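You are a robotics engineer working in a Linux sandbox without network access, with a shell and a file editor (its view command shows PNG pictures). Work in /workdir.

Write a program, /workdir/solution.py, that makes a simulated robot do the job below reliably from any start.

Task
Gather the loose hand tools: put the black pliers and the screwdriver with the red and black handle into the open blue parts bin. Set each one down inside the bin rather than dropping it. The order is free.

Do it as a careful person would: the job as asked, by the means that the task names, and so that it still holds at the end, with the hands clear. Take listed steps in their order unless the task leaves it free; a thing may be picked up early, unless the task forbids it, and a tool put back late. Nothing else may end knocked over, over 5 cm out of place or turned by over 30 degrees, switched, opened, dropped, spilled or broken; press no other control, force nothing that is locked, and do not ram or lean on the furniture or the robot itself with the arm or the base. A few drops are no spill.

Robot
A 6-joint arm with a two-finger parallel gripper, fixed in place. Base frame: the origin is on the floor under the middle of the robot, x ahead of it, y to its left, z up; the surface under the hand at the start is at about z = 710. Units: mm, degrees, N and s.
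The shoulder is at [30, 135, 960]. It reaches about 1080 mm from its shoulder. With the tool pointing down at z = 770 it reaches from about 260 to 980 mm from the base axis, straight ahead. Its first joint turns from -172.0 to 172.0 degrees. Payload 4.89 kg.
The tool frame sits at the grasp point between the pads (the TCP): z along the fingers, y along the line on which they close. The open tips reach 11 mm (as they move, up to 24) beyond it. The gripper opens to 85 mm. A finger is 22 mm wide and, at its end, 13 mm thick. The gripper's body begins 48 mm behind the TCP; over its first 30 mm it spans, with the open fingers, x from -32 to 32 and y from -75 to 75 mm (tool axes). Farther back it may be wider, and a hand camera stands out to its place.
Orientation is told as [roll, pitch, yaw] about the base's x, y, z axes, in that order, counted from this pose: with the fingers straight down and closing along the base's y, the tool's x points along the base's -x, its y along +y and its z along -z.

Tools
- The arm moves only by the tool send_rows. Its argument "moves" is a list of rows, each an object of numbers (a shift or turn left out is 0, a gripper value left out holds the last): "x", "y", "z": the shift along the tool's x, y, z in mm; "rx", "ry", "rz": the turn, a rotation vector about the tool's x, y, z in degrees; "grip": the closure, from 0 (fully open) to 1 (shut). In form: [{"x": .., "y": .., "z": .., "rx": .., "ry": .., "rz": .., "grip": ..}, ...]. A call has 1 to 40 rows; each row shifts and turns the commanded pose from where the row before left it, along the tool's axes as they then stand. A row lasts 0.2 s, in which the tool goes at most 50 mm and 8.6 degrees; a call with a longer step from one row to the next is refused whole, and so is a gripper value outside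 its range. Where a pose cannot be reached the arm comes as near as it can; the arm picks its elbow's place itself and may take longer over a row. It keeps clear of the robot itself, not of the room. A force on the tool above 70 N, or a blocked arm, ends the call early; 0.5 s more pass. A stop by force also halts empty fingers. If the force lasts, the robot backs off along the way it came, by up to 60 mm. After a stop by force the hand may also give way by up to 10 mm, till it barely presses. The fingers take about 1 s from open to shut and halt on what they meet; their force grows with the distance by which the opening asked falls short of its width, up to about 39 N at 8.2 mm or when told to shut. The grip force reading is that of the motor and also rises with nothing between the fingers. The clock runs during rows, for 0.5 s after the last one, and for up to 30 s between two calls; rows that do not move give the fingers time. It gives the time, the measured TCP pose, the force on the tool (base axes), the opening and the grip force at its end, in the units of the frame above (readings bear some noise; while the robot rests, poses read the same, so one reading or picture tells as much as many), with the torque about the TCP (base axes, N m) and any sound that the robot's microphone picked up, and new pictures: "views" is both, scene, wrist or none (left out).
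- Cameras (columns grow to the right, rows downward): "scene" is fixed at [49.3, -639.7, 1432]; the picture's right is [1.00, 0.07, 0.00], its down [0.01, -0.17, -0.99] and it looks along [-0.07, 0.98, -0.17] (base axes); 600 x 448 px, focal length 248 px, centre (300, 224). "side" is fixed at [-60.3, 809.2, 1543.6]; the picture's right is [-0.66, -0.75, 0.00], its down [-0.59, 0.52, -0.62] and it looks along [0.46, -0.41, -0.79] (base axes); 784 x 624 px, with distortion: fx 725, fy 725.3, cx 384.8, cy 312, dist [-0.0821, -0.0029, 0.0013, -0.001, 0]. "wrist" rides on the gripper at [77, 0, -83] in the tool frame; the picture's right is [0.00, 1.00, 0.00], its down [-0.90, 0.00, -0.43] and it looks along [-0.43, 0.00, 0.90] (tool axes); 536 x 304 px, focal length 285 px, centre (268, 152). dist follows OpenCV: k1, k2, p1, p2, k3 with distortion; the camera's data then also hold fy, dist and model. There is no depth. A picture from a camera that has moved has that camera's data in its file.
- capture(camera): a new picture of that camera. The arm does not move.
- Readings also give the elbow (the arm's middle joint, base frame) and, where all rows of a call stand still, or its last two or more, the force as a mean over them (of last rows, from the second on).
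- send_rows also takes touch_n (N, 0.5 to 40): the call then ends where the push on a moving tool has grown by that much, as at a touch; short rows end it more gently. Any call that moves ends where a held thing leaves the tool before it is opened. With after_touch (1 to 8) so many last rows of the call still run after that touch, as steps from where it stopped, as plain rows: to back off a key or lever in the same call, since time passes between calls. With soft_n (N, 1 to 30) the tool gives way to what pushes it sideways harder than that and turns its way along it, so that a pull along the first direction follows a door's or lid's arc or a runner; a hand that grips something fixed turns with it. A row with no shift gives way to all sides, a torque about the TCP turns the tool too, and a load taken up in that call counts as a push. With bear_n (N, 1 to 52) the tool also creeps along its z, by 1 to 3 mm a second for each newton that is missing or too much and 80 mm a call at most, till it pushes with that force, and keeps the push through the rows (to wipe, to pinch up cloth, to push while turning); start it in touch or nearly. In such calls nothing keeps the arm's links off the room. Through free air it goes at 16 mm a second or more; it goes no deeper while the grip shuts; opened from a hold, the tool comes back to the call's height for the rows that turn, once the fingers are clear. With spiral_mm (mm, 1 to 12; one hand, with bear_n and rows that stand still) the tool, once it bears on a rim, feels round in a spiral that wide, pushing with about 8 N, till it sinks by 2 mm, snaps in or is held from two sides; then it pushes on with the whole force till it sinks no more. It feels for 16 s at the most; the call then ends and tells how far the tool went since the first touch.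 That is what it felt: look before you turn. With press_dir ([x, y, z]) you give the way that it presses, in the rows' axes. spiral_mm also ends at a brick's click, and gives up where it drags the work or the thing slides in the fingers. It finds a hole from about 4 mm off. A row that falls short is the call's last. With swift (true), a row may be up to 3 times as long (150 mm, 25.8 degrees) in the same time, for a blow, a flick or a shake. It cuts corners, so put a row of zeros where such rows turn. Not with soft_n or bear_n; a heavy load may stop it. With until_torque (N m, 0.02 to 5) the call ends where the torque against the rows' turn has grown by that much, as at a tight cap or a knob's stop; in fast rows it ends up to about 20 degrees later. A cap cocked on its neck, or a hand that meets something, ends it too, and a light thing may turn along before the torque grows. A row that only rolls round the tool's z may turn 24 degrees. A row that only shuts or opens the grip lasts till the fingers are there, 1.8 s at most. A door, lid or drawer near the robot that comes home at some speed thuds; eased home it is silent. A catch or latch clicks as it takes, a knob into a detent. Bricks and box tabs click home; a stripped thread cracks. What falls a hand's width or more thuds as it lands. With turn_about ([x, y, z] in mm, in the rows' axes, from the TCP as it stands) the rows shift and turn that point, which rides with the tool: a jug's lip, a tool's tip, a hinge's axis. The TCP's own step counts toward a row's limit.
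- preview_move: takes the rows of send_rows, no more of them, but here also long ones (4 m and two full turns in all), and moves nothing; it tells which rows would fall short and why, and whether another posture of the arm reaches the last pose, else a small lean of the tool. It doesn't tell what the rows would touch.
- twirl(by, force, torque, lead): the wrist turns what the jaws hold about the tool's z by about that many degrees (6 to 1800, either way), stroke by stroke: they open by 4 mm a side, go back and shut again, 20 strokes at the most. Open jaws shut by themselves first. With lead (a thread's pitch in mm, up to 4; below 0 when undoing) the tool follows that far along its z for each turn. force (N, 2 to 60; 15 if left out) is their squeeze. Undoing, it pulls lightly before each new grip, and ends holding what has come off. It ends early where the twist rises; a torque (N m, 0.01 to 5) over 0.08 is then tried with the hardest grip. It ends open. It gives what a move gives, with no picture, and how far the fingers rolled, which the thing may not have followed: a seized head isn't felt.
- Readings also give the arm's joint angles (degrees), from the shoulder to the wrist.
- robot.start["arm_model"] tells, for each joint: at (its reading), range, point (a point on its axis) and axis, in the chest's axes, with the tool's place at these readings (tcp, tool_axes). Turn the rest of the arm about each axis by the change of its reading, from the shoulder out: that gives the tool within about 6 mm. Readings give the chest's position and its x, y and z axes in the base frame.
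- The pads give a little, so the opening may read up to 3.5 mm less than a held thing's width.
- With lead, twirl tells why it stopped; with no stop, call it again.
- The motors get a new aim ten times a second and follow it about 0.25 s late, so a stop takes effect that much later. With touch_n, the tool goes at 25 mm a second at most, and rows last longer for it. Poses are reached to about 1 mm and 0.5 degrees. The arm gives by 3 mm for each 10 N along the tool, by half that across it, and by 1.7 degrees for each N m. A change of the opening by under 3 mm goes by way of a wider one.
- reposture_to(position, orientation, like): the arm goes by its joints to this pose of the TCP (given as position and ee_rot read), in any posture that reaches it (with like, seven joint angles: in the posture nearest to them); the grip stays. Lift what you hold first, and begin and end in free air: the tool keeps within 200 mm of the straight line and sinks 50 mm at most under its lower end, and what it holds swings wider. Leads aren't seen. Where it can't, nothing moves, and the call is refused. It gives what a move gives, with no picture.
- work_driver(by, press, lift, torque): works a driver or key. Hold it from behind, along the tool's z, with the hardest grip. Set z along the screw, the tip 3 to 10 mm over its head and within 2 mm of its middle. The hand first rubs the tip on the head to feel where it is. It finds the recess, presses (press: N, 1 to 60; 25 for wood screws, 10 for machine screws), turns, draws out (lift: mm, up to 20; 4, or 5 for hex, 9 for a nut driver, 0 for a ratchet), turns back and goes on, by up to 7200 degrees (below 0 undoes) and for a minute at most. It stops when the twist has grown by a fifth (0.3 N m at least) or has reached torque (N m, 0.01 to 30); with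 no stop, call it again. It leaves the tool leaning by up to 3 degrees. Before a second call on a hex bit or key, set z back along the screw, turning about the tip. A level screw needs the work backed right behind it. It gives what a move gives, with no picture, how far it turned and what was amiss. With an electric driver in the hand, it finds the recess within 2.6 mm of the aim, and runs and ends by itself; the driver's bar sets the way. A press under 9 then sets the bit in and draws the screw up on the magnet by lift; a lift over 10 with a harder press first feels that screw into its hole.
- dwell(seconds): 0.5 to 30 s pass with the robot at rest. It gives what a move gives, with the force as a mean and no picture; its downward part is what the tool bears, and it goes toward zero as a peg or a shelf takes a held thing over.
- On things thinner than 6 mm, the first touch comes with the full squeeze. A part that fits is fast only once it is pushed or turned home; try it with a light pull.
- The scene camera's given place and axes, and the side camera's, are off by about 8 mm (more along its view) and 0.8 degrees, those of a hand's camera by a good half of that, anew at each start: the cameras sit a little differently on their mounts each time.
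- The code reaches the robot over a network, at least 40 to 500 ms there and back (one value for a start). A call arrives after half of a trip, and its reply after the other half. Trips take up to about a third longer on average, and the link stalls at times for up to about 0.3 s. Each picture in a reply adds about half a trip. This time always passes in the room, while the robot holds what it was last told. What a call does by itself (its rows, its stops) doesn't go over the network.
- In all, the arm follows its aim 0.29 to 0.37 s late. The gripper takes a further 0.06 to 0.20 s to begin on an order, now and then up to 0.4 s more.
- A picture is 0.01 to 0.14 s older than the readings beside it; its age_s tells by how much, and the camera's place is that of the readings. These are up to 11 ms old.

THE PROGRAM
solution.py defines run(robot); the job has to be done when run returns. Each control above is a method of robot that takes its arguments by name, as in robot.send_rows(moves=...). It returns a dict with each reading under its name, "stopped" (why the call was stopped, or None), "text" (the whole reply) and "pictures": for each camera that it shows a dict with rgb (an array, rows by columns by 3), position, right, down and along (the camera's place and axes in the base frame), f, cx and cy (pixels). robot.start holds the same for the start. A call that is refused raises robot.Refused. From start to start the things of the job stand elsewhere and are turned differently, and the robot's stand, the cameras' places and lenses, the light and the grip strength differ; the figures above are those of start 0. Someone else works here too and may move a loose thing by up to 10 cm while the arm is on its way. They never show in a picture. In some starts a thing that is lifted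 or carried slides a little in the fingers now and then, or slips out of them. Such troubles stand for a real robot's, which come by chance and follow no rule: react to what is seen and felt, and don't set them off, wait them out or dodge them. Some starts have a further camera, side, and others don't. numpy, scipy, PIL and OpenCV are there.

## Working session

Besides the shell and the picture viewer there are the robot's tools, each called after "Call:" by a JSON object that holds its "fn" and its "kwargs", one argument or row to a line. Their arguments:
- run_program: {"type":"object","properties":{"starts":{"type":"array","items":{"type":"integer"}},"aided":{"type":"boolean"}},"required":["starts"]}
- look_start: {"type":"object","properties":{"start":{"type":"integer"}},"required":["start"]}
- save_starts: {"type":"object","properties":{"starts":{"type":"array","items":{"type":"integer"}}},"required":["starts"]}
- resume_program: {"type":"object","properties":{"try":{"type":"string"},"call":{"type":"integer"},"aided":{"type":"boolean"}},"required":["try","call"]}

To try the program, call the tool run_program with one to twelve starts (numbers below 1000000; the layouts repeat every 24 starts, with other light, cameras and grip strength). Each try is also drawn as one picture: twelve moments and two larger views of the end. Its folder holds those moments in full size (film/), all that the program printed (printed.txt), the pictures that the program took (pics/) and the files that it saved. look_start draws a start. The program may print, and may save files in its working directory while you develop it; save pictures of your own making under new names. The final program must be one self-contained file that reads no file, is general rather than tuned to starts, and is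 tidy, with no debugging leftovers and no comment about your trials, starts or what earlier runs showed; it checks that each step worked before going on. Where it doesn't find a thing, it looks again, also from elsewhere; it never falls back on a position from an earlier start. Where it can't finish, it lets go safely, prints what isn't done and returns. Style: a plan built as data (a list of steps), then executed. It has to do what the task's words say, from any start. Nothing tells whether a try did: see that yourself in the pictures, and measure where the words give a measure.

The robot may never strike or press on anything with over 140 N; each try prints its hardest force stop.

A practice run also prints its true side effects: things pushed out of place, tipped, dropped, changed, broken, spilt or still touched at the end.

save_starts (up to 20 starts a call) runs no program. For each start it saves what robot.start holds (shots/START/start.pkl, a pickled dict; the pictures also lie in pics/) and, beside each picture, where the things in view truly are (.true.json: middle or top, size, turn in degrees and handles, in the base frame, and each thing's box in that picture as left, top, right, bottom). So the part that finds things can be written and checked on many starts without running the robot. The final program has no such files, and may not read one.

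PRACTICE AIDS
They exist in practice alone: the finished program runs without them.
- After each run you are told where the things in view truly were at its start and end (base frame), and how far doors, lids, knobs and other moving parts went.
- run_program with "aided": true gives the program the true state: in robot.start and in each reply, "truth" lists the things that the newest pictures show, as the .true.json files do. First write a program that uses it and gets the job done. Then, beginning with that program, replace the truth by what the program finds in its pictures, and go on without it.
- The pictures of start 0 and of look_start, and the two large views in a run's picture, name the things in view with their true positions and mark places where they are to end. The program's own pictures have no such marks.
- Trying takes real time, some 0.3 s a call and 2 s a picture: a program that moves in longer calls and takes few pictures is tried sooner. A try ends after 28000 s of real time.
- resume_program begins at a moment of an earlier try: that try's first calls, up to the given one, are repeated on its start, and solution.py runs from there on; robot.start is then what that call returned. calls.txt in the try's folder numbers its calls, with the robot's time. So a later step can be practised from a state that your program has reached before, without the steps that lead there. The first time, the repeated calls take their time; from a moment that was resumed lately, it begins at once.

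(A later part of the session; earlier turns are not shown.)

```bash
cd /workdir && cat src/c_planning.py
```

```text
# ---------------------------------------------------------------- planning

SAFE_HEIGHT = 300  # of the TCP over the table, on the way between places
CARRY_HEIGHT = 178  # of the TCP over the table, at which a held tool clears the rim
RELEASE = 7  # by how much the fingers open to let go
WALL_MARGIN = np.array([6.0, 4.5])  # wanted room to the bin's end and side walls
SIGHT_TILT = 17  # of the line from the camera to what it looks at, against the fingers


def drawn_in(hand):
    """The hand pose, pulled toward the robot as far as the arm's length asks."""
    inward = -heading(azimuth_of(hand.origin))
    for pull in range(0, 300, 5):
        if posture(hand.shifted(pull * inward))[1] <= ARM_STRETCH[1]:
            return hand.shifted(pull * inward)
    return hand


def vantage(target, distance, twists, lowest, tilt=0):
    """A hand pose that shows the target from above, or None if the arm reaches none.

    The hand is turned against the arm by one of the twists. The line of sight
    is tilted as asked, and beyond that only as far as the arm's length needs.
    """
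    azimuth = azimuth_of(target)
    for swing, twist in itertools.product(range(0, 50, 5), twists):
        sight = turn(-swing * heading(azimuth + 90)) @ attitude(azimuth + twist, -tilt)
        axes, back = sight @ attitude(0, SIGHT_TILT) @ FINGERS_DOWN, sight @ UP
        hand = Frame(target + distance * back - axes @ CAMERA_IN_HAND, axes)
        hand = hand.shifted(back * max(lowest - hand.origin[2], 0) / back[2])
        if can_reach(hand):
            return hand
    return None


def way_between(start, goal, stride):
    """Poses from start to goal, on an arc round the robot, that keep the last joint in its range."""
    def coordinates(hand):
        offset, fingers = hand.origin - SHOULDER, hand.axes[:, 2]
        lean = np.degrees(np.cross(-UP, fingers) / np.sinc(math.acos(min(-fingers[2], 1)) / np.pi))
        yaw = direction_of(-turn(-lean) @ hand.axes[:, 0])
        return np.array([math.hypot(*offset[:2]), direction_of(offset), offset[2], yaw, *lean[:2]])

    first = coordinates(start)
    change = coordinates(goal) - first
    bearing_change, _, roll_change = np.subtract(posture(goal), posture(start))
    change[3] = bearing_change - roll_change + wrap(change[3] - bearing_change + roll_change)
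    length = math.hypot(change[0], (first[0] + max(change[0], 0)) * math.radians(change[1]), change[2])
    count = max(math.ceil(length / stride), math.ceil((abs(change[3]) + math.hypot(*change[4:])) / 8), 1)
    return [Frame(SHOULDER + radius * heading(azimuth) + z * UP, turn([*lean, 0]) @ attitude(yaw) @ FINGERS_DOWN)
            for radius, azimuth, z, yaw, *lean in np.linspace(first, first + change, count + 1)[1:]]


def hand_on(tool, grip, pitch=0, roll=0):
    """The hand's pose in the frame of a lying tool, with the shut fingertips just above the table."""
    axes = attitude(grip.skew, pitch, roll) @ FINGERS_DOWN
    lowest = (fingertips(grip.width) @ axes.T)[:, 2].min()
    depth = (tool.tip_clearance - tool.axis_height - lowest) / axes[2, 2]
    return Frame(np.append(grip.point, 0) + depth * axes[:, 2], axes)


def clutter_under(view, hand, gap):
    """The share of the ground under and just round the open fingers that looks unlike the ground near by."""
    pads = np.array([(x, side * (gap / 2 + y), 0) for x in range(-16, 17, 4) for y in range(1, 20, 3)
                     for side in (1, -1)])
    surround = np.array([(x, y, 0) for x in range(-60, 61, 8) for y in range(-60, 61, 8)])
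    level = Frame(hand.out(tip_reach(gap) * UP), attitude(hand.yaw))
    under, around = (view.project(level.out(points)) for points in (pads, surround))
    darker = view.sample(view.brightness, under) < 0.5 * np.median(view.sample(view.brightness, around))
    tinted = np.abs(view.sample(view.blueness, under) - np.median(view.sample(view.blueness, around))) > 0.13
    return np.mean((darker | tinted) & view.shows(under))


@dataclass(frozen=True, eq=False)
class Grasp:
    """A way to take a lying tool."""

    grip: Grip
    hand: Frame  # in the tool's frame
    held: ToolPose  # in tool axes, once the fingers have shut and turned the tool into line
    cost: float


def grasps(pose, penalties):
    """All ways to set the fingers round a lying tool, the plainest first."""
    tool, found = pose.tool, []
    for listed, pitch, roll in itertools.product(tool.grips, range(-30, 31, 5), range(-30, 31, 5)):
        straddles = listed.point[1] == 0
        lever = listed.width + FINGER_THICKNESS - min(tool.axis_height, listed.width / 2)
        pad_rise = lever * math.sin(math.radians(abs(roll)))
        if tool.tip_clearance + pad_rise > tool.axis_height - 2 or (pose.spread > 3 and not straddles):
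            continue
        hand = hand_on(tool, listed, pitch, roll)
        held = ToolPose(tool, hand.inverse())
        about_grip = IDENTITY.shifted(np.append(listed.point, 0))
        openings = {listed.opening, listed.width + RELEASE}
        for twist, opening in itertools.product((0, 12, -12, 24, -24) if straddles else (0,), openings):
            wider = straddles * 0.8 * max(pose.spread, 0) + 0.6 * abs(twist)
            grip = replace(listed, opening=min(opening + wider, FULL_GAP))
            cost = grip.cost + penalties[grip.point] + 0.15 * abs(pitch) + 0.4 * abs(roll) + 0.5 * abs(twist)
            twisted = about_grip.nudged([0, 0, 0, 0, 0, twist]) * about_grip.inverse() * hand
            found.append(Grasp(grip, twisted, held, cost + 0.5 * (listed.opening - opening)))
    return sorted(found, key=lambda grasp: grasp.cost)


def best_grasp(pose, view, bin_frame, penalties):
    """The best way to take a lying tool from which it can be set down in the bin, or None."""
    @functools.cache
    def leads_into_bin(held, gap):
        return any(placements(held, gap, bin_frame))

    view.hide_tool(pose)
    best = None
    for grasp in grasps(pose, penalties):
        if best is not None and grasp.cost >= best.cost:
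            break
        hand, opening = pose.frame * grasp.hand, grasp.grip.opening
        clearance = clearance_from_bin(bin_frame.into(hand.out(hand_hull(opening))))
        if clearance > 1.5 and can_reach(hand) and can_reach(hand.at_height(bin_frame.origin[2] + CARRY_HEIGHT)):
            cost = grasp.cost + 40 * clutter_under(view, hand, opening) + 30 / clearance
            if (best is None or cost < best.cost) and leads_into_bin(grasp.held, grasp.grip.width):
                best = replace(grasp, cost=cost)
    return best


def best_stroke(pose, bin_frame, obstacle):
    """A stroke of the shut fingertips that rolls a tool away from an obstacle, given by its direction, or else
    off a wall of the bin. Gives their first pose and their shift, or None.
    """
    def room(points):
        return clearance_from_bin(bin_frame.into(np.atleast_2d(points)))

    centre, across = pose.frame.out(pose.tool.stoutest), heading(pose.frame.yaw + 90)
    if obstacle is None and room(centre) > 42:
        return None
    way = max((across, -across), key=lambda side: room(centre + 10 * side) if obstacle is None else -side @ obstacle)
    for lead, lean, yaw in itertools.product((7, 3, -1), range(0, 26, 5), (180, 0, 150, -150, 30, -30)):
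        tilt = turn(lean * np.cross(UP, way))
        start = Frame(centre + tilt @ ((pose.tool.axis_height + tip_reach(0)) * UP - lead * way),
                      tilt @ attitude(direction_of(way) + yaw) @ FINGERS_DOWN)
        shift = (lead + 8) * (way + tilt @ way)  # the tool rolls along the ground and along the fingertips
        if all(can_reach(hand) and room(hand.out(hand_hull(0))) > 2.5 for hand in (start, start.shifted(shift))):
            return start, shift
    return None


@dataclass(frozen=True, eq=False)
class Placement:
    """A way to set a held tool down: the hand at first touch and the tool, in the bin's frame."""

    hand: Frame
    pose: ToolPose
    gap: float
    cost: float


def floor_taken(pose, hand=None, gap=0):
    """The cells of the bin's floor that a tool covers, and the fingers if given."""
    centres, radii = pose.balls()
    if hand is not None:
        tips = [(x, side * (gap + RELEASE + FINGER_THICKNESS) / 2, tip_reach(gap)) for x in (-6, 6) for side in (1, -1)]
        centres, radii = np.concatenate([centres, hand.out(np.array(tips))]), np.append(radii, [7] * 4)
    return draw_discs(centres, radii + 1, (38, 24)).ravel()


def placements(held, gap, bin_frame):
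    """The ways to set down a tool that is held as given, in tool axes."""
    hull = hand_hull(gap + RELEASE)
    entry_level = bin_frame.origin[2] + CARRY_HEIGHT
    for end, skew, pitch, roll in itertools.product((0, 180), range(-20, 21, 5), range(-14, 15, 7), range(-15, 16, 5)):
        pose = replace(held, frame=Frame(np.zeros(3), attitude(end + skew, pitch, roll)))
        hand, body = pose.frame * held.frame.inverse(), pose.hull()
        height = FLOOR[2] - min(body[:, 2].min(), hand.out(fingertips(gap))[:, 2].min())
        outline = np.concatenate([body + (0, 4, 0), body - (0, 4, 0), hand.out(hull)])
        least, most = room_inside(outline + height * UP)
        margin = np.minimum((most - least) / 2, WALL_MARGIN)
        if margin.min() < 1:
            continue
        fall = max(height - FLOOR[2] - held.tool.axis_height, 0)
        cost = fall + 0.1 * (abs(pitch) + abs(roll)) + 3 * (WALL_MARGIN - margin).sum()
        spots = (np.unique(np.linspace(low, high, 3).round()) for low, high in zip(least + margin, most - margin))
        for x, y in itertools.product(*spots):
            shift = IDENTITY.shifted(np.array([x, y, height]))
            goal = bin_frame * shift * hand
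            if can_reach(goal) and can_reach(goal.at_height(entry_level)):
                yield Placement(shift * hand, pose.through(shift), gap, cost)


def best_placement(options, hand, stowed, later):
    """The option that keeps clear of the stowed tools and leaves room for the next one, or None.

    later holds the next tool's placements for each way in which it may come to be held.
    """
    def cheapest(choices):
        return heapq.nsmallest(1200, choices, key=lambda choice: choice.cost)

    def with_fingers(choices):
        return np.array([floor_taken(choice.pose, choice.hand, choice.gap) for choice in choices])

    options = cheapest(options)
    if not options:
        return None
    crowding = CELL ** 2 / 40
    costs = np.array([option.cost + 0.01 * np.linalg.norm(hand.step_to(option.hand)[3:]) for option in options])
    for pose in stowed:
        costs += crowding * with_fingers(options) @ floor_taken(pose)
    taken = np.array([floor_taken(option.pose) for option in options])
    for choices in filter(None, map(cheapest, later)):
        shared = taken @ with_fingers(choices).T
        costs += (crowding * shared + [choice.cost for choice in choices]).min(axis=1) / len(later)
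    return options[int(costs.argmin())]
```

```bash
cd /workdir && cat src/a_geometry.py; cat ed.py
```

```text
"""Gather the pliers and the screwdriver into the blue parts bin.

The wrist camera finds the bin, is calibrated on the bin's rim, and then finds
each tool. The tool is taken off the table, measured in the hand, lowered into
the bin until it touches, let go and looked at once more. Units are mm,
degrees and N.
"""
import collections
import functools
import heapq
import itertools
import math
from dataclasses import dataclass, replace

import cv2
import numpy as np
from scipy import fft
from scipy.ndimage import binary_fill_holes, gaussian_filter1d, map_coordinates
from scipy.optimize import least_squares
from scipy.spatial.transform import Rotation


class Setback(Exception):
    """A step did not work; its stage may be tried again."""

    weight = 2  # how much of a stage's patience it uses up


class Slip(Setback):
    """The held tool has left the fingers."""

    weight = 1


# ---------------------------------------------------------------- geometry

UP = np.array([0.0, 0.0, 1.0])
FINGERS_DOWN = np.diag([-1.0, 1.0, -1.0])


def heading(angle):
    return np.array([math.cos(math.radians(angle)), math.sin(math.radians(angle)), 0.0])


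def direction_of(vector):
    return math.degrees(math.atan2(vector[1], vector[0]))


def wrap(angle):
    return (angle + 180) % 360 - 180


def unit(vectors):
    return vectors / np.linalg.norm(vectors, axis=-1, keepdims=True)


def turn(vector):
    return Rotation.from_rotvec(vector, degrees=True).as_matrix()


def attitude(yaw, pitch=0.0, roll=0.0):
    return Rotation.from_euler("xyz", [roll, pitch, yaw], degrees=True).as_matrix()


@dataclass(frozen=True, eq=False)
class Frame:
    """A pose: an origin, and three axes as the columns of a matrix."""

    origin: np.ndarray
    axes: np.ndarray

    def out(self, points):
        return self.origin + points @ self.axes.T

    def into(self, points):
        return (points - self.origin) @ self.axes

    def __mul__(self, other):
        return Frame(self.out(other.origin), self.axes @ other.axes)

    def inverse(self):
        return Frame(self.into(np.zeros(3)), self.axes.T)

    def shifted(self, shift):
        return Frame(self.origin + shift, self.axes)

    def at_height(self, z):
        return self.shifted((z - self.origin[2]) * UP)

    def nudged(self, change):
        """Shifted by change[:3] and turned by change[3:6], in its own axes."""
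        return self * Frame(np.asarray(change[:3], float), turn(change[3:6]))

    def step_to(self, other):
        """The change for which nudged gives the other frame."""
        step = self.inverse() * other
        return np.concatenate([step.origin, Rotation.from_matrix(step.axes).as_rotvec(degrees=True)])

    def is_near(self, other, distance, angle):
        step = self.step_to(other)
        return np.linalg.norm(step[:3]) <= distance and np.linalg.norm(step[3:]) <= angle

    @property
    def yaw(self):
        return direction_of(self.axes[:, 0])


IDENTITY = Frame(np.zeros(3), np.eye(3))


# ------------------------------------------------------------ arm and hand

SHOULDER = np.array([60.0, 0.0, 960.0])  # where the first two joint axes meet
WRIST_OFFSET = 134  # of the wrist, sideways from the plane of the arm
WRIST_LINK = 100
HAND_LENGTH = 242
ARM_STRETCH = (230, 807)
WRIST_ROLL_LIMIT = 169
FULL_GAP = 85
FINGER_THICKNESS = 13
CAMERA_IN_HAND = np.array([77.0, 0.0, -83.0])


def azimuth_of(position):
    return direction_of(position - SHOULDER)


def posture(hand):
    """The arm's bearing, its stretch and the last joint's angle for a hand pose."""
    side_axis, fingers = hand.axes[:, 0], hand.axes[:, 2]
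    wrist = hand.origin - HAND_LENGTH * fingers - SHOULDER
    radius = max(math.hypot(wrist[0], wrist[1]), WRIST_OFFSET)
    bearing = direction_of(wrist) - math.degrees(math.asin(WRIST_OFFSET / radius))
    left = heading(bearing + 90)
    link = unit(np.cross(left, fingers))
    stretch = np.linalg.norm(wrist - WRIST_OFFSET * left + WRIST_LINK * link)
    roll = math.degrees(math.atan2(-link @ hand.axes[:, 1], link @ side_axis))
    return bearing, stretch, roll


def can_reach(hand):
    _, stretch, roll = posture(hand)
    return ARM_STRETCH[0] <= stretch <= ARM_STRETCH[1] and abs(roll) <= WRIST_ROLL_LIMIT


def tip_reach(gap):
    """How far beyond the TCP the fingers end; they swing on parallel links."""
    return math.sqrt(57.5 ** 2 - (gap / 2 - 5.5) ** 2) - 33


def fingertips(gap):
    half = gap / 2 + FINGER_THICKNESS
    return np.array([(x, y, tip_reach(gap)) for x in (-11, 11) for y in (-half, half)])


@functools.cache
def hand_hull(gap):
    """Points round the fingers, the gripper's body and the camera, in tool axes."""
    sections = [  # z, least x, most x, half width
        (tip_reach(gap), -11, 11, gap / 2 + FINGER_THICKNESS),
        (tip_reach(gap) - 33, -14, 14, gap / 2 + 32),
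        (tip_reach(gap) - 52, -14, 14, gap / 2 + 37),
        (-55, -32, 32, 38),
        (-70, -10, 10, 62 + gap / 16),
        (-74, -43, 98, 23),
        (-95, -54, 107, 28),
        (-130, -54, 107, 45),
    ]
    points = []
    for z, back, front, half in sections:
        points += [(x, y, z) for x in np.linspace(back, front, 7) for y in (-half, half)]
        points += [(x, y, z) for x in (back, front) for y in np.linspace(-half, half, 7)[1:-1]]
    return np.array(points)


# --------------------------------------------------------------------- bin
# The bin's frame lies on the table under its middle; x points to its low front.

RIM = np.array([117.1, 74.9, 123.6])  # half length, half width, height
FLOOR = np.array([110.5, 68.0, 4.0])  # inner half length, half width, height
WALL_SLOPE = 4 / 125
FRONT_HEIGHT = 66.5
LEDGE_EDGE, LEDGE_HEIGHT = 104, 112  # a ledge juts out from the back wall


def bin_walls():
    """The floor and the four walls, as quadrilaterals."""
    def corner(along, across, height):
        inset = (RIM[2] - height) * 0.04
        return along * (RIM[0] - inset), across * (RIM[1] - inset), height

    ring = [(1, 1), (-1, 1), (-1, -1), (1, -1)]
    tops = [RIM[2], RIM[2], RIM[2], FRONT_HEIGHT]
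    walls = [[corner(*a, 0), corner(*b, 0), corner(*b, top), corner(*a, top)]
             for a, b, top in zip(ring, ring[1:] + ring[:1], tops)]
    return np.array(walls + [[corner(*a, 0) for a in ring]])


def bin_rim():
    """Points on the walls' upper outer edges, each with its edge's tangent and outward normal."""
    length, width, height = RIM
    edges = [((10 - length, width, height), (length - 10, width, height)),
             ((length - 10, -width, height), (10 - length, -width, height)),
             ((-length, 10 - width, height), (-length, width - 10, height)),
             ((length, width - 14, FRONT_HEIGHT), (length, 14 - width, FRONT_HEIGHT))]
    points = np.concatenate([np.linspace(a, b, 25) for a, b in edges])
    tangents = np.repeat([unit(np.subtract(b, a)) for a, b in edges], 25, axis=0)
    return points, tangents, np.cross(UP, tangents)


BIN_WALLS = bin_walls()
RIM_POINTS, RIM_TANGENTS, RIM_NORMALS = bin_rim()


def over_bin(points, margin=0):
    """Which points, given in the bin's frame, are within its footprint."""
    return (np.abs(points[..., :2]) < RIM[:2] + margin).all(axis=-1)


def room_inside(points):
    """The least and the most (x, y) shift at which points can come straight down into the bin."""
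    along, across, height = points[points[:, 2] < RIM[2] + 8].T
    side = np.where(along < RIM[0] + 15, FLOOR[1] + WALL_SLOPE * height, np.inf)
    end = FLOOR[0] + WALL_SLOPE * height
    back = np.where(height < LEDGE_HEIGHT + 3, LEDGE_EDGE, end)
    front = np.where(height < FRONT_HEIGHT + 8, end, np.inf)
    return (np.array([np.max(-back - along), np.max(-side - across)]),
            np.array([np.min(front - along), np.min(side - across)]))


def clearance_from_bin(points):
    """How far points that come straight down stay from the bin's walls, all inside or all outside."""
    least, most = room_inside(points)
    low = points[points[:, 2] < RIM[2] + 12]
    outside = (np.abs(low[:, :2]) - RIM[:2]).max(axis=1).min()
    return max(outside, min(-least.max(), most.min()))


def shift_off_walls(points):
    """The level shift after which points can go straight up without catching on the bin."""
    if over_bin(points.mean(axis=0)):
        least, most = room_inside(points)
        margin = np.minimum((most - least) / 2, 4)
        return np.append(np.clip(0, least + margin, most - margin), 0)
    beyond = np.abs(points[:, :2]) - RIM[:2]
    nearest = beyond.max(axis=1).argmin()
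    axis = beyond[nearest].argmax()
    return max(12 - beyond[nearest, axis], 0) * np.sign(points[nearest, axis]) * np.eye(3)[axis]


# ------------------------------------------------------------------- tools
# A tool's frame lies in the middle of its axis; x points to its working end.

@dataclass(frozen=True)
class Grip:
    """A way to hold a tool."""

    point: tuple  # x, y in the tool's frame
    skew: float  # of the hand against the tool; at 0 the camera is over the handle's end
    width: float
    opening: float  # of the fingers as they come down
    cost: float


@dataclass(frozen=True)
class Limb:
    """A rod of round section, given by (x, y, radius) from end to end."""

    sections: list
    rounding: float  # the radius of the edge at its ends
    side: int = 0  # limbs of the sides 1 and -1 swing apart about the tool's pivot


class Tool:
    """A tool's shape, kept as points from which its outline is drawn for any view."""

    def __init__(self, name, axis_height, tip_clearance, stoutest, limbs, grips, red=(), shiny=(), pivot=0.0,
                 spreads=(0,)):
        self.name, self.axis_height, self.tip_clearance = name, axis_height, tip_clearance
        self.stoutest, self.pivot = np.array([stoutest, 0, 0]), np.array([pivot, 0, 0])
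        self.grips, self.spreads = grips, spreads
        rows = []
        for limb in limbs:
            sections = np.array(limb.sections, float)
            first, last = sections[[0, -1], 0]
            along = np.linspace(first + limb.rounding, last - limb.rounding, int((last - first) / 3))
            across, radius = (np.interp(along, sections[:, 0], sections[:, k]) for k in (1, 2))
            course, taper = np.arctan(np.gradient(across, along)), np.arctan(-np.gradient(radius, along))
            ball = np.minimum(radius, np.minimum(along - first, last - along))
            for k, section in enumerate(zip(along, across, radius, ball, course)):
                angles = [taper[k], np.pi - taper[k]]
                if k in (0, len(along) - 1):
                    angles += list(np.radians([20, 40, 60, 80, 100, 120, 140, 160]) * (1 if k else -1))
                rows += [(*section, limb.rounding, limb.side, angle, angle == taper[k]) for angle in angles]
        along, across, self.radii, ball, self.course, self.rounding, self.side, self.angle, once = np.array(rows).T
        self.centres = np.column_stack([along, across, np.zeros_like(along)])
        self.once = once > 0  # a section has several outline points; this marks one of them
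        self.ball_radii = ball[self.once]
        self.is_red = np.array([any(a <= x <= b for a, b in red) for x in along[self.once]])
        self.is_shiny = np.array([any(a <= x <= b for a, b in shiny) for x in along])

    def spread_by(self, spread):
        """The section's centre and the limb's tangent for each outline point."""
        swing = -self.side * math.radians(spread) / 2
        x, y, z = (self.centres - self.pivot).T
        cos, sin = np.cos(swing), np.sin(swing)
        centres = self.pivot + np.column_stack([cos * x - sin * y, sin * x + cos * y, z])
        return centres, np.column_stack([np.cos(self.course + swing), np.sin(self.course + swing), z])


@dataclass(frozen=True, eq=False)
class ToolPose:
    """Where a tool is, in some frame, and how far it is spread."""

    tool: Tool
    frame: Frame
    spread: float = 0.0

    def through(self, frame):
        return replace(self, frame=frame * self.frame)

    @property
    def leans(self):
        return abs(self.frame.axes[2, 0]) > math.sin(math.radians(6))

    def balls(self):
        """The centres and radii of balls that fill the tool."""
        return self.frame.out(self.tool.spread_by(self.spread)[0][self.tool.once]), self.tool.ball_radii

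    def outline(self, eye):
        """Points on the outline as seen from eye, and their outward normals."""
        tool = self.tool
        centres, tangents = tool.spread_by(self.spread)
        rays, tangents = self.frame.out(centres) - eye, tangents @ self.frame.axes.T
        sideways = unit(np.cross(tangents, rays))
        outward = np.cos(tool.angle)[:, None] * sideways + np.sin(tool.angle)[:, None] * np.cross(unit(rays), sideways)
        radial = unit(outward - (outward * tangents).sum(axis=1, keepdims=True) * tangents)
        reach = tool.rounding[:, None] * outward + (tool.radii - tool.rounding)[:, None] * radial
        perspective = 1 + 0.5 * tool.radii ** 2 / (rays ** 2).sum(axis=1)
        return eye + rays + perspective[:, None] * reach, outward

    def hull(self):
        centres, radii = self.balls()
        extents = np.column_stack([radii, radii, np.minimum(radii, self.tool.axis_height)])
        return np.concatenate([centres + extents * way for way in (*np.eye(3), *-np.eye(3))])


PLIERS_HANDLE = [(-86, 15.9, 4.9), (-70, 17.6, 6.1), (-55, 19.1, 6.7), (-40, 19.4, 6.7), (-25, 18.6, 6.6),
                 (-10, 17.0, 6.3), (5, 14.4, 6.4), (25, 9.2, 7.4)]
PLIERS = Tool(
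    "pliers", axis_height=7, tip_clearance=1.3, stoutest=35, pivot=44.3, spreads=(0, 9, 18, 27),
    limbs=[Limb(PLIERS_HANDLE, 1.5, 1), Limb([(x, -y, radius) for x, y, radius in PLIERS_HANDLE], 1.5, -1),
           Limb([(31, 0, 10.0), (44, 0, 12.9), (56, 0, 12.3), (68, 0, 9.7), (86, 0, 4.3)], 3)],
    grips=[Grip((-14, 17.4), -6, 13, 20, 0), Grip((-14, -17.4), 6, 13, 20, 0),
           Grip((-14, 17.4), 174, 13, 20, 1), Grip((-14, -17.4), -174, 13, 20, 1),
           Grip((-4, 0), 0, 47, 58, 3), Grip((-4, 0), 180, 47, 58, 4)])
SCREWDRIVER = Tool(
    "screwdriver", axis_height=15.5, tip_clearance=3.5, stoutest=-58, red=[(-102, -86), (-20, 1)], shiny=[(1, 87)],
    limbs=[Limb([(-101.2, 0, 15.6), (-86, 0, 16.5), (-70, 0, 16.4), (-50, 0, 16.1), (-35, 0, 14.4), (-23, 0, 11.8),
                 (-14, 0, 12.3), (0.8, 0, 12.0)], 7),
           Limb([(2, 0, 3.0), (102, 0, 3.0)], 2.5)],
    grips=[Grip((-48, 0), 180, 32, 48, 0), Grip((-48, 0), 0, 32, 48, 4),
           Grip((-32, 0), 180, 29, 46, 5), Grip((-64, 0), 180, 33, 48, 6),
           Grip((-32, 0), 0, 29, 46, 8), Grip((-64, 0), 0, 33, 48, 9)])


def lies_in_bin(pose):
    """Whether a tool, given in the bin's frame, lies low down between the walls."""
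    centres, _ = pose.balls()
    return bool(over_bin(centres).all() and centres[:, 2].max() < FRONT_HEIGHT)


def sub(s,a,b):
    assert s.count(a)==1,(s.count(a),a)
    return s.replace(a,b)
def between(s,a,b,new):
    i=s.index(a); j=s.index(b,i) if b else len(s)
    return s[:i]+new+s[j:]
```

```bash
cd /workdir && cat src/b_vision.py; cat src/z_dev.py; cat fault.py; cat fault2.py
```

```text
# ------------------------------------------------------------------ vision

BLUE = 0.18  # blueness from which a pixel counts as part of the bin
EDGE_BLEED = 0.3  # pixels by which a bright ground eats into a dark thing
CELL = 3.0  # size of a cell in the plan view in which tools are sought
TEMPLATE = 40  # half the size of a tool's template, in cells
FROM_AFAR = (4, 4, 0.2, 0.1, 0.1, 4, 4)  # expected errors of a lying tool's pose, for fit_tool
FROM_CLOSE_BY = (4, 4, 1.5, 0.3, 0.7, 4, 4)
IN_THE_HAND = (4, 1.5, 2, 1, 2, 2, 2)
LEANING = (10, 6, 3, 3, 3, 5, 5)


class View:
    """One wrist picture, with the colour measures that the finders use."""

    def __init__(self, picture, mount, hand, gap):
        red, green, blue = cv2.split(cv2.GaussianBlur(picture["rgb"].astype(np.float32), (0, 0), 0.8) + 4)
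        self.blueness = (blue - red) / (blue + red)
        self.redness = (red - green) / (red + green) - np.maximum(green - blue, 0) / (green + blue)
        self.brightness = green
        self.dark_tools = blue * green / red  # black and red are darker than table and bin in this one
        self.focal = picture["f"]
        self.centre = np.array([picture["cx"], picture["cy"]]) - 0.5
        self.reported = Frame(np.array(picture["position"], float),
                              np.column_stack([picture[axis] for axis in ("right", "down", "along")]))
        self.camera = self.reported * mount
        self.hand = hand
        self.open = np.ones(red.shape, np.uint8)  # where the hand does not hide the scene
        finger = [(x, gap / 2 + y, z) for x in (-14, 14) for y, z in
                  ((-2, tip_reach(gap) + 2), (15, tip_reach(gap) + 2), (-2, -45), (34, -38))]
        for side in (1, -1):
            self.hide(hand.out(np.array(finger) * (1, side, 1)))

    def project(self, points, camera=None):
        seen = (camera or self.camera).into(points)
        pixels = self.centre + self.focal * seen[..., :2] / np.maximum(seen[..., 2:], 1)
        return np.clip(pixels, -5000, 5000)

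    def point_at(self, pixel, z):
        ray = self.camera.axes @ np.append((np.asarray(pixel) - self.centre) / self.focal, 1)
        return self.camera.origin + ray * (z - self.camera.origin[2]) / min(ray[2], -0.3)

    def hide(self, points):
        cv2.fillConvexPoly(self.open, cv2.convexHull(self.project(points).astype(np.int32)), 0)

    def hide_tool(self, pose):
        for centre, radius in zip(*pose.balls()):
            self.hide(centre + (radius + 4) * unit(np.array(list(itertools.product((-1, 0.01, 1), repeat=3)))))

    def sample(self, image, pixels):
        return map_coordinates(image, [pixels[..., 1], pixels[..., 0]], order=1, output=np.float32)

    def shows(self, pixels):
        return self.sample(self.open, pixels) > 0.99

    def find_edges(self, pixels, normals, reach, tint):
        """Seeks a step within reach pixels along each normal: to a brighter colour, or to a bluer one
        (tint 1) or a less blue one (tint -1). Gives the steps' pixels and whether each is a clear one.
        """
        offsets = np.linspace(-1, 1, 41) * np.maximum(reach, 3)[:, None]
        probes = pixels[:, None] + offsets[..., None] * normals[:, None]
        profiles = [self.sample(self.brightness, probes), 100 * tint * self.sample(self.blueness, probes)]
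        rise = np.maximum(gaussian_filter1d(profiles, 1.5, order=1, mode="nearest"), 0).sum(axis=0)
        rise[cv2.erode(self.shows(probes).astype(np.uint8), np.ones((1, 9), np.uint8)) == 0] = 0
        rows, best = np.arange(len(pixels)), np.clip(rise.argmax(axis=1), 1, 39)
        before, peak, after = (rise[rows, best + k] for k in (-1, 0, 1))
        fraction = np.clip((after - before) / np.maximum(4 * peak - 2 * before - 2 * after, 1e-6), -1, 1)
        edges = probes[rows, best] + fraction[:, None] * (probes[:, 1] - probes[:, 0])
        inner, outer = edges - 2.5 * normals, edges + 2.5 * normals
        brighter = self.sample(self.brightness, outer) > 1.3 * self.sample(self.brightness, inner)
        tinted = tint * (self.sample(self.blueness, outer) - self.sample(self.blueness, inner)) > 0.1
        clear = (brighter | tinted) & self.shows(inner) & self.shows(outer)
        return edges + EDGE_BLEED * brighter[:, None] * normals, clear


def fit_outline(outline, sight, spread, reaches):
    """Adjusts parameters, from zero, until an outline lies on the edges in the pictures.

    outline(x) gives the outline's pixels. sight(x, reach) gives their normals,
    the edges found near them, which of those are clear, which points are in
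    view, and the pixels per mm. spread tells how far each parameter is
    expected to go. Gives the parameters and the share of the outline in view
    that lies on an edge.
    """
    x = np.zeros(len(spread))
    for reach in reaches:
        normals, edges, clear, shown, scale = sight(x, reach)
        used = clear & shown
        tolerance = np.maximum(0.15 * reach * scale, 0.4)[used]

        def misfit(trial):
            error = ((outline(trial) - edges) * normals).sum(axis=1)[used] / tolerance
            return np.concatenate([np.sign(error) * np.sqrt(np.log1p(error ** 2)), trial / spread])

        x = least_squares(misfit, x, x_scale=spread, max_nfev=12).x
    error = np.abs(((outline(x) - edges) * normals).sum(axis=1))
    return x, (used & (error < np.maximum(1.2 * scale, 1.2))).sum() / max(shown.sum(), 20)


def bin_overlap(views, slack=1):
    """A function that tells how well a bin at some frame covers the views' blue, from 0 to 1.

    So many cells of 4 by 4 pixels as slack tells count as covered in any case.
    """
    masks = []
    for view in views:
        blueness, shown = view.blueness[2::4, 2::4], view.open[2::4, 2::4] > 0
        sheen = (np.percentile(np.minimum(blueness, BLUE), 30) + BLUE) / 2  # the least blueness of a glossy wall
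        masks.append((view, shown, blueness > BLUE, binary_fill_holes((blueness > sheen) | ~shown)))

    def overlap(frame):
        both = either = slack
        for view, shown, blue, bluish in masks:
            drawn = np.zeros(blue.shape, np.uint8)
            for wall in (view.project(frame.out(BIN_WALLS)) - 2) / 4:
                cv2.fillConvexPoly(drawn, np.round(wall * 8).astype(np.int32), 1, shift=3)
            both += np.count_nonzero(drawn & bluish & shown)
            either += np.count_nonzero((drawn | blue) & shown)
        return both / either

    return overlap


def spot_bin(views, table):
    """The bin's rough frame, from the largest blue patch in the first view, or None."""
    view = views[0]
    blue = ((view.blueness > BLUE) & (view.open > 0)).astype(np.uint8)
    count, _, stats, middles = cv2.connectedComponentsWithStats(blue)
    if count < 2:
        return None
    largest = 1 + stats[1:, cv2.CC_STAT_AREA].argmax()
    middle = view.point_at(middles[largest], table + RIM[2] / 2)
    if stats[largest, cv2.CC_STAT_AREA] * (view.camera.into(middle)[2] / view.focal) ** 2 < 90 ** 2:
        return None
    overlap, results = bin_overlap(views), []
    for yaw in range(0, 360, 45):
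        frame, stride = Frame(middle, attitude(yaw)).at_height(table), 32
        score = overlap(frame)
        while stride >= 2:
            trials = [frame.nudged(sign * stride * way) for sign in (1, -1)
                      for way in np.diag([1, 1, 0, 0, 0, 0.5])[[0, 1, 5]]]
            scores = [overlap(trial) for trial in trials]
            if max(scores) > score:
                score, frame = max(scores), trials[int(np.argmax(scores))]
            else:
                stride /= 2
        results.append((score, frame))
    score, frame = max(results, key=lambda result: result[0])
    return frame if score > 0.55 else None


def fit_bin(views, guess, mount, calibrate=False):
    """Fits the rim. Gives the bin's frame, the camera's mounting error and the rim's support.

    Only with calibrate may the mounting error and the table's height change.
    """
    spread = np.array([10, 10, 4] + [15, 3, 3, 3, 0.4, 0.4, 0.4] * calibrate, float)

    def unpack(x):
        x = np.append(x, np.zeros(10 - len(x)))
        return guess.nudged([x[0], x[1], x[3], 0, 0, x[2]]), mount.nudged(x[4:])

    def outline(x, shift=0):
        frame, error = unpack(x)
        return np.concatenate([view.project(frame.out(RIM_POINTS + shift), view.reported * error) for view in views])

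    def sight(x, reach):
        frame, pixels = unpack(x)[0], outline(x)
        along = outline(x, RIM_TANGENTS) - pixels
        scale = np.linalg.norm(along, axis=1) + 1e-9
        normals = along[:, ::-1] * (1, -1) / scale[:, None]
        found = []
        for view, part in zip(views, np.split(np.arange(len(pixels)), len(views))):
            edges, clear = view.find_edges(pixels[part], normals[part], reach * scale[part], -1)
            clear &= view.sample(view.blueness, edges - 2.5 * normals[part]) > BLUE
            from_inside = ((RIM_POINTS - frame.into(view.camera.origin)) * RIM_NORMALS).sum(axis=1) > 5
            found.append((edges, clear, from_inside & view.shows(pixels[part])))
        return (normals, *map(np.concatenate, zip(*found)), scale)

    x, support = fit_outline(outline, sight, spread, (16, 8, 4, 2.5))
    return (*unpack(x), support)


def plan_view(view, z, bin_frame):
    """The picture as seen from straight above on the level z: what stands out, what is red, and cell (0, 0).

    On the table a tool stands out by being dark, in the bin by not being blue.
    """
    rows, columns = view.open.shape
    corners = np.array([view.point_at((x, y), z) for x in (0, columns) for y in (0, rows)])
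    low = np.maximum(corners.min(axis=0), view.camera.origin - 750)
    high = np.minimum(corners.max(axis=0), view.camera.origin + 750)
    x, y = np.meshgrid(np.arange(low[0], high[0], CELL), np.arange(low[1], high[1], CELL))
    cells = np.stack([x, y, np.full_like(x, z)], axis=-1)
    pixels = view.project(cells)
    shown = view.shows(pixels)
    light, blueness = view.sample(view.dark_tools, pixels), view.sample(view.blueness, pixels)
    around = cv2.morphologyEx(light, cv2.MORPH_CLOSE, cv2.getStructuringElement(cv2.MORPH_ELLIPSE, (15, 15)))
    salience = (around - light) / (0.6 * around + 10)
    inside = over_bin(bin_frame.into(cells)) & shown
    if inside.any():
        salience[inside] = 1.7 - 2 * blueness[inside] / max(np.percentile(blueness[inside], 60), BLUE)
    redness = (view.sample(view.redness, pixels) - 0.06) / 0.15
    return np.clip(salience, 0, 1) * shown, np.clip(redness, 0, 1) * shown, np.array([low[0], low[1], z])


def draw_discs(centres, radii, half_size=(TEMPLATE, TEMPLATE)):
    """A plan of discs, in cells, with the origin in its middle."""
    image = np.zeros((2 * half_size[1] + 1, 2 * half_size[0] + 1), np.uint8)
    for (x, y), radius in zip((centres[:, :2] / CELL + half_size) * 8, radii / CELL * 8):
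        cv2.circle(image, (round(x), round(y)), round(radius), 1, -1, shift=3)
    return image.astype(np.float32)


@functools.cache
def tool_templates(tool):
    """For each turn and spread of a tool: its pose, and the kernels that match the layers of a plan view."""
    def contrast(part, rest):
        return (part / part.sum() - rest / rest.sum())[::-1, ::-1]

    templates = []
    for spread, yaw in itertools.product(tool.spreads, range(0, 360, 5)):
        pose = ToolPose(tool, Frame(np.zeros(3), attitude(yaw)), spread)
        (centres, radii), red = pose.balls(), tool.is_red
        ring = draw_discs(centres, radii + 9) - draw_discs(centres, radii + 2.5)
        kernels = [contrast(draw_discs(centres, np.maximum(radii - 2, 2.5)), ring)]
        if red.any():
            painted = draw_discs(centres[red], radii[red] * 0.55)
            kernels.append(contrast(painted, np.maximum(draw_discs(centres[~red], radii[~red] * 0.4) - painted, ring)))
        templates.append((pose, kernels))
    return templates


def spot_tool(view, tool, bin_frame):
    """The likeliest few poses of a tool that lies on the table or in the bin, with scores from 0 to 1."""
    *layers, corner = plan_view(view, bin_frame.origin[2] + tool.axis_height, bin_frame)
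    size = [fft.next_fast_len(length + 2 * TEMPLATE, real=True) for length in layers[0].shape]
    spectra = [fft.rfft2(layer, size) for layer in layers]
    matches = []
    for pose, kernels in tool_templates(tool):
        answers = [fft.irfft2(spectrum * fft.rfft2(kernel, size), size) for spectrum, kernel in zip(spectra, kernels)]
        _, peak, _, (column, row) = cv2.minMaxLoc(np.prod(np.maximum(answers, 0), axis=0))
        place = corner + CELL * np.array([column - TEMPLATE, row - TEMPLATE, 0])
        place += FLOOR[2] * UP * over_bin(bin_frame.into(place))
        matches.append((pose.through(IDENTITY.shifted(place)), peak ** (1 / len(kernels))))
    distinct = []
    for pose, score in sorted(matches, key=lambda match: -match[1]):
        if not any(pose.frame.is_near(other.frame, 60, 60) for other, _ in distinct):
            distinct.append((pose, score))
    return distinct[:3]


def fit_tool(views, guess, spread, about=np.zeros(3), reaches=(7, 4, 2.5, 2)):
    """Fits a tool's outline. Gives its pose and the outline's support.

    spread holds the expected errors of the shift, of the turn about the given
    point of the tool, and of the hinge.
    """
    tool, pivoted = guess.tool, guess.frame * IDENTITY.shifted(about)

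    def unpack(x):
        return ToolPose(tool, pivoted.nudged(x) * IDENTITY.shifted(-about), guess.spread + x[6])

    def outline(x):
        return np.concatenate([view.project(unpack(x).outline(view.camera.origin)[0]) for view in views])

    def sight_in(view, pose, reach):
        eye = view.camera.origin
        points, outward = pose.outline(eye)
        pixels = view.project(points)
        normals = view.project(points + outward) - pixels
        scale = np.linalg.norm(normals, axis=1) + 1e-9
        normals /= scale[:, None]
        centres, radii = pose.balls()
        passing = np.linalg.norm(np.cross(unit(points - eye)[:, None], centres - eye), axis=2)
        shown = (passing > radii - 0.7).all(axis=1) & view.shows(pixels) & ~tool.is_shiny
        return (normals, *view.find_edges(pixels, normals, reach * scale, 1), shown, scale)

    def sight(x, reach):
        return map(np.concatenate, zip(*(sight_in(view, unpack(x), reach) for view in views)))

    x, support = fit_outline(outline, sight, np.array(spread, float), reaches)
    return unpack(x), support


def fit_leaning(views, level):
    """Fits a tool that looks like the level one in the first view, but has one end propped up on something."""
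    ray, fits = views[0].camera.origin - level.frame.origin, []
    for pitch in (12, -12, 24, -24, 36, -36):
        guess = replace(level, frame=level.frame.nudged([0, 0, 0, 0, pitch, 0]))
        lift = level.hull()[:, 2].min() - guess.hull()[:, 2].min()
        guess = guess.through(IDENTITY.shifted(ray * lift / ray[2]))
        fits.append(fit_tool(views, guess, LEANING, reaches=(16, 10, 6, 4, 2.5, 2)))
    return max(fits, key=lambda fit: fit[1])




# ---- development logging (not part of the final program)
import pickle as _pk, time as _tm, traceback as _tb
_LOG=[]; _run=run; _TR=[]
def _note(*a):
    _TR.append(' '.join(str(x) for x in a))
def _f(fr): return f"{np.round(fr.origin,1).tolist()} {np.round(Rotation.from_matrix(fr.axes).as_euler('xyz',degrees=True),1).tolist()}"
class _Proxy:
    def __init__(s,r): s._r=r; s.start=r.start; s.Refused=r.Refused; _LOG.append(('start',dict(r.start))); s.c=Frame(np.array(r.start['position'],float),FINGERS_DOWN)
    def send_rows(s,**k):
        import sys
        names=[]; f=sys._getframe(1)
        while f and f.f_code.co_name!='carry_out':
            n=f.f_code.co_name
            if n not in('send','move','_w','<listcomp>','run'): names.append(n)
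            f=f.f_back
        L=s._r.send_rows(**k); tag='/'.join(names[::-1]); L2=dict(L); _LOG.append((tag,L2))
        for w in k['moves']: s.c=s.c.nudged([w.get(q,0) for q in ('x','y','z','rx','ry','rz')])
        h=Frame(np.array(L['position'],float),attitude(*L['ee_rot'][::-1])@FINGERS_DOWN)
        if L['stopped']: s.c=Frame(np.array([*s.c.origin[:2],h.origin[2]]),s.c.axes) if 'as was asked' in L['stopped'] else h
        L2['err']=(h.origin-s.c.origin,s.c.step_to(h)[3:])
        _note(len(_LOG)-1,tag,L['clock'],'err',np.round(L2['err'][0],1).tolist(),L['position'],L['ee_rot'],'F',L['contact_force'],'Tq',L['ft_torque'],'gap',L['finger_gap'],L['finger_force'],'j',L['joint angles'][-1],'PIC' if L.get('pictures') else '',(L['stopped'] or '')[:60], L.get('sound',''))
        return L
def _wrap(name,fmt):
    g=globals(); fn=g[name]
    def _w(*a,**k):
        t=_tm.process_time(); r=fn(*a,**k); _note('     ',name,fmt(r,a),f'({_tm.process_time()-t:.1f}s)'); _LOG[-1][1].setdefault('dbg',[]).append((name,fmt(r,a))); return r
    g[name]=_w
_wrap('spot_bin',lambda r,a:r and _f(r))
_wrap('fit_bin',lambda r,a:f"{_f(r[0])} mount {_f(r[1])} sup {r[2]:.2f} ov {bin_overlap(a[0])(r[0]):.2f}")
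_wrap('spot_tool',lambda r,a:a[1].name+' '.join(f" {np.round(p.frame.origin[:2]).tolist()} {p.frame.yaw:.0f} sp {p.spread} sc {c:.2f};" for p,c in r))
_wrap('fit_tool',lambda r,a:f"{r[0].tool.name} {_f(r[0].frame)} sp {r[0].spread:.1f} sup {r[1]:.2f} inhand {_f(Frame(np.zeros(3),FINGERS_DOWN)*a[0][-1].hand.inverse()*r[0].frame)}")
_wrap('best_grasp',lambda r,a:r and f"{r.grip.point} sk {r.grip.skew} op {r.grip.opening:.0f} {_f(r.hand*Frame(np.zeros(3),FINGERS_DOWN))} cost {r.cost:.1f}")
_wrap('best_stroke',lambda r,a:r and f"{_f(r[0]*Frame(np.zeros(3),FINGERS_DOWN))} {np.round(r[1],1).tolist()}")
_wrap('best_placement',lambda r,a:r and f"tool {_f(r.pose.frame)} hand {_f(r.hand*Frame(np.zeros(3),FINGERS_DOWN))} cost {r.cost:.1f}")
_Job=Job; _JOBS=[]
class Job(_Job):
    def __init__(s,r): super().__init__(r); _JOBS.append(s)
    def recover(s): _note('RECOVER',_tb.format_exc().strip().splitlines()[-1]); super().recover()
def run(robot):
    try: _run(_Proxy(robot))
    except Exception: print(_tb.format_exc()); _note(_tb.format_exc())
    finally:
        j=_JOBS[-1]; _LOG[0][1]['mount']=(j.mount.origin,j.mount.axes); _LOG[0][1]['table']=j.table
        _pk.dump(_LOG,open('log.pkl','wb')); open('trace.txt','w').write('\n'.join(_TR)+'\n')

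# ---- fault injection (development only)
_Job2=Job
class Job(_Job2):
    def __init__(s,r):
        super().__init__(r); s.rng=np.random.default_rng(int(r.start['pictures']['wrist']['rgb'].sum())); s.drops={PLIERS:1,SCREWDRIVER:2}
    def line_up(s):
        t=s.held.tool
        if s.drops[t]>0:
            s.drops[t]-=1
            entry=(s.bin*s.choose_placement().hand).at_height(s.table+CARRY_HEIGHT)
            way=way_between(s.arm.aim,entry,6)
            zone=[h for h in way if over_bin(s.bin.into(h.origin),70)] or way
            h=zone[s.rng.integers(len(zone))]
            s.carry(h); q=s.held.through(s.bin.inverse()*h).frame
            print('DROP',t.name,np.round(q.origin[:2]),round(q.yaw)); _note('DROP',t.name,np.round(q.origin[:2]),round(q.yaw))
            s.arm.set_gap(s.arm.gap+10); s.arm.move(); s.arm.set_gap(0); raise Slip('injected')
        return super().line_up()

# ---- fault injection (development only): lay the screwdriver against a wall
_Job2=Job
class Job(_Job2):
    def __init__(s,r):
        super().__init__(r); s.todo={PLIERS:['lean'],SCREWDRIVER:['marker','wall','lean']}; s.rng=np.random.default_rng(int(r.start['pictures']['wrist']['rgb'].sum()))
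    def shove(s,pose,way,dist):
        c=pose.frame.out(np.array([-48.,0,0]))
        for lean,yaw in itertools.product((0,10,20,25,30),(90,-90,0,180)):
            tilt=turn(-lean*np.cross(UP,way)); ax=tilt@attitude(direction_of(way)+yaw)@FINGERS_DOWN
            h=Frame(c-way*(16+19)-(15.5-9)*UP+tilt@UP*tip_reach(0),ax)
            if can_reach(h) and can_reach(h.shifted(way*dist)) and can_reach(h.at_height(s.table+CARRY_HEIGHT)) and all(clearance_from_bin(s.bin.into(q.out(hand_hull(0))))>0 for q in (h,h.shifted(way*dist))): break
        else:
            print('NO SHOVE'); return
        s.travel(h.at_height(s.table+CARRY_HEIGHT),gap=1); s.arm.move(h,stride=6,touch=5); s.arm.move(h.shifted(way*dist),stride=1.5,touch=8); s.arm.move(h); s.rise(SAFE_HEIGHT)
    def lay(s,frames,margin=1):
        for fr in frames:
            h=fr*s.held.frame.inverse()
            if can_reach(h) and can_reach(h.at_height(s.table+CARRY_HEIGHT)) and clearance_from_bin(s.bin.into(h.out(hand_hull(s.arm.gap+7))))>margin:
                s.travel(h.at_height(s.table+CARRY_HEIGHT+30)); s.arm.feel_down(h,3); t=s.held.tool; s.let_go()
                s.hints[t]=fr.origin; s.fallen.add(t); return fr
    def line_up(s):
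        t=s.held.tool
        while s.todo[t]:
            what=s.todo[t].pop(0); R=s.rng; fr=None
            if what=='lean':
                com=-45 if t is SCREWDRIVER else 5
                def fs():
                    for _ in range(60):
                        a=attitude(R.choice([0,180])+R.uniform(-25,25))
                        yield s.bin*Frame(np.array([R.uniform(75,100),R.uniform(-20,20),FRONT_HEIGHT+t.axis_height+4])-a[:,0]*com,a)
                fr=s.lay(f for f in fs() if np.abs(s.bin.into(f.out(np.array([[-100.,0,0],[100,0,0]])))[:,1]).max()<50)
            if what=='marker':
                m=[x for _,r in _LOG for x in r.get('truth',[]) if 'marker' in x['name']]
                if m:
                    c=np.array(m[-1]['centre'],float); c[2]=s.table+15.5; way=heading(m[-1]['yaw']+90); way*=np.sign(way@(s.taken_from.origin-c))
                    fr=s.lay(Frame(c+way*50+heading(m[-1]['yaw']+e)*48,attitude(m[-1]['yaw']+e)) for e in (0,180))
                    if fr: s.shove(ToolPose(t,fr),-way,22)
            if what=='wall':
                fs=[s.bin*Frame(heading(n)*(half+d)+15.5*UP+heading(n+e)*48,attitude(n+e,0,r)) for d in (40,46) for n,half in ((0,RIM[0]),(90,RIM[1]),(180,RIM[0]),(270,RIM[1])) for e in (90,-90) for r in (30,-30)]
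                fs=[f for f in fs if (f.out(np.array([-48.,0,0]))-s.bin.origin)@np.array([0,-1,0])>60]
                fr=s.lay(fs,0)
                if fr:
                    c=s.bin.into(fr.out(np.array([-48.,0,0]))); way=-s.bin.axes@(np.eye(3)[np.abs(c[:2]).argmax()]*np.sign(c))
                    s.shove(ToolPose(t,Frame(fr.origin,attitude(fr.yaw))),way,27)
            print('INJECT',t.name,what,bool(fr)); _note('INJECT',t.name,what,bool(fr))
            if fr: raise Slip('injected')
        return super().line_up()
PATIENCE=24
```

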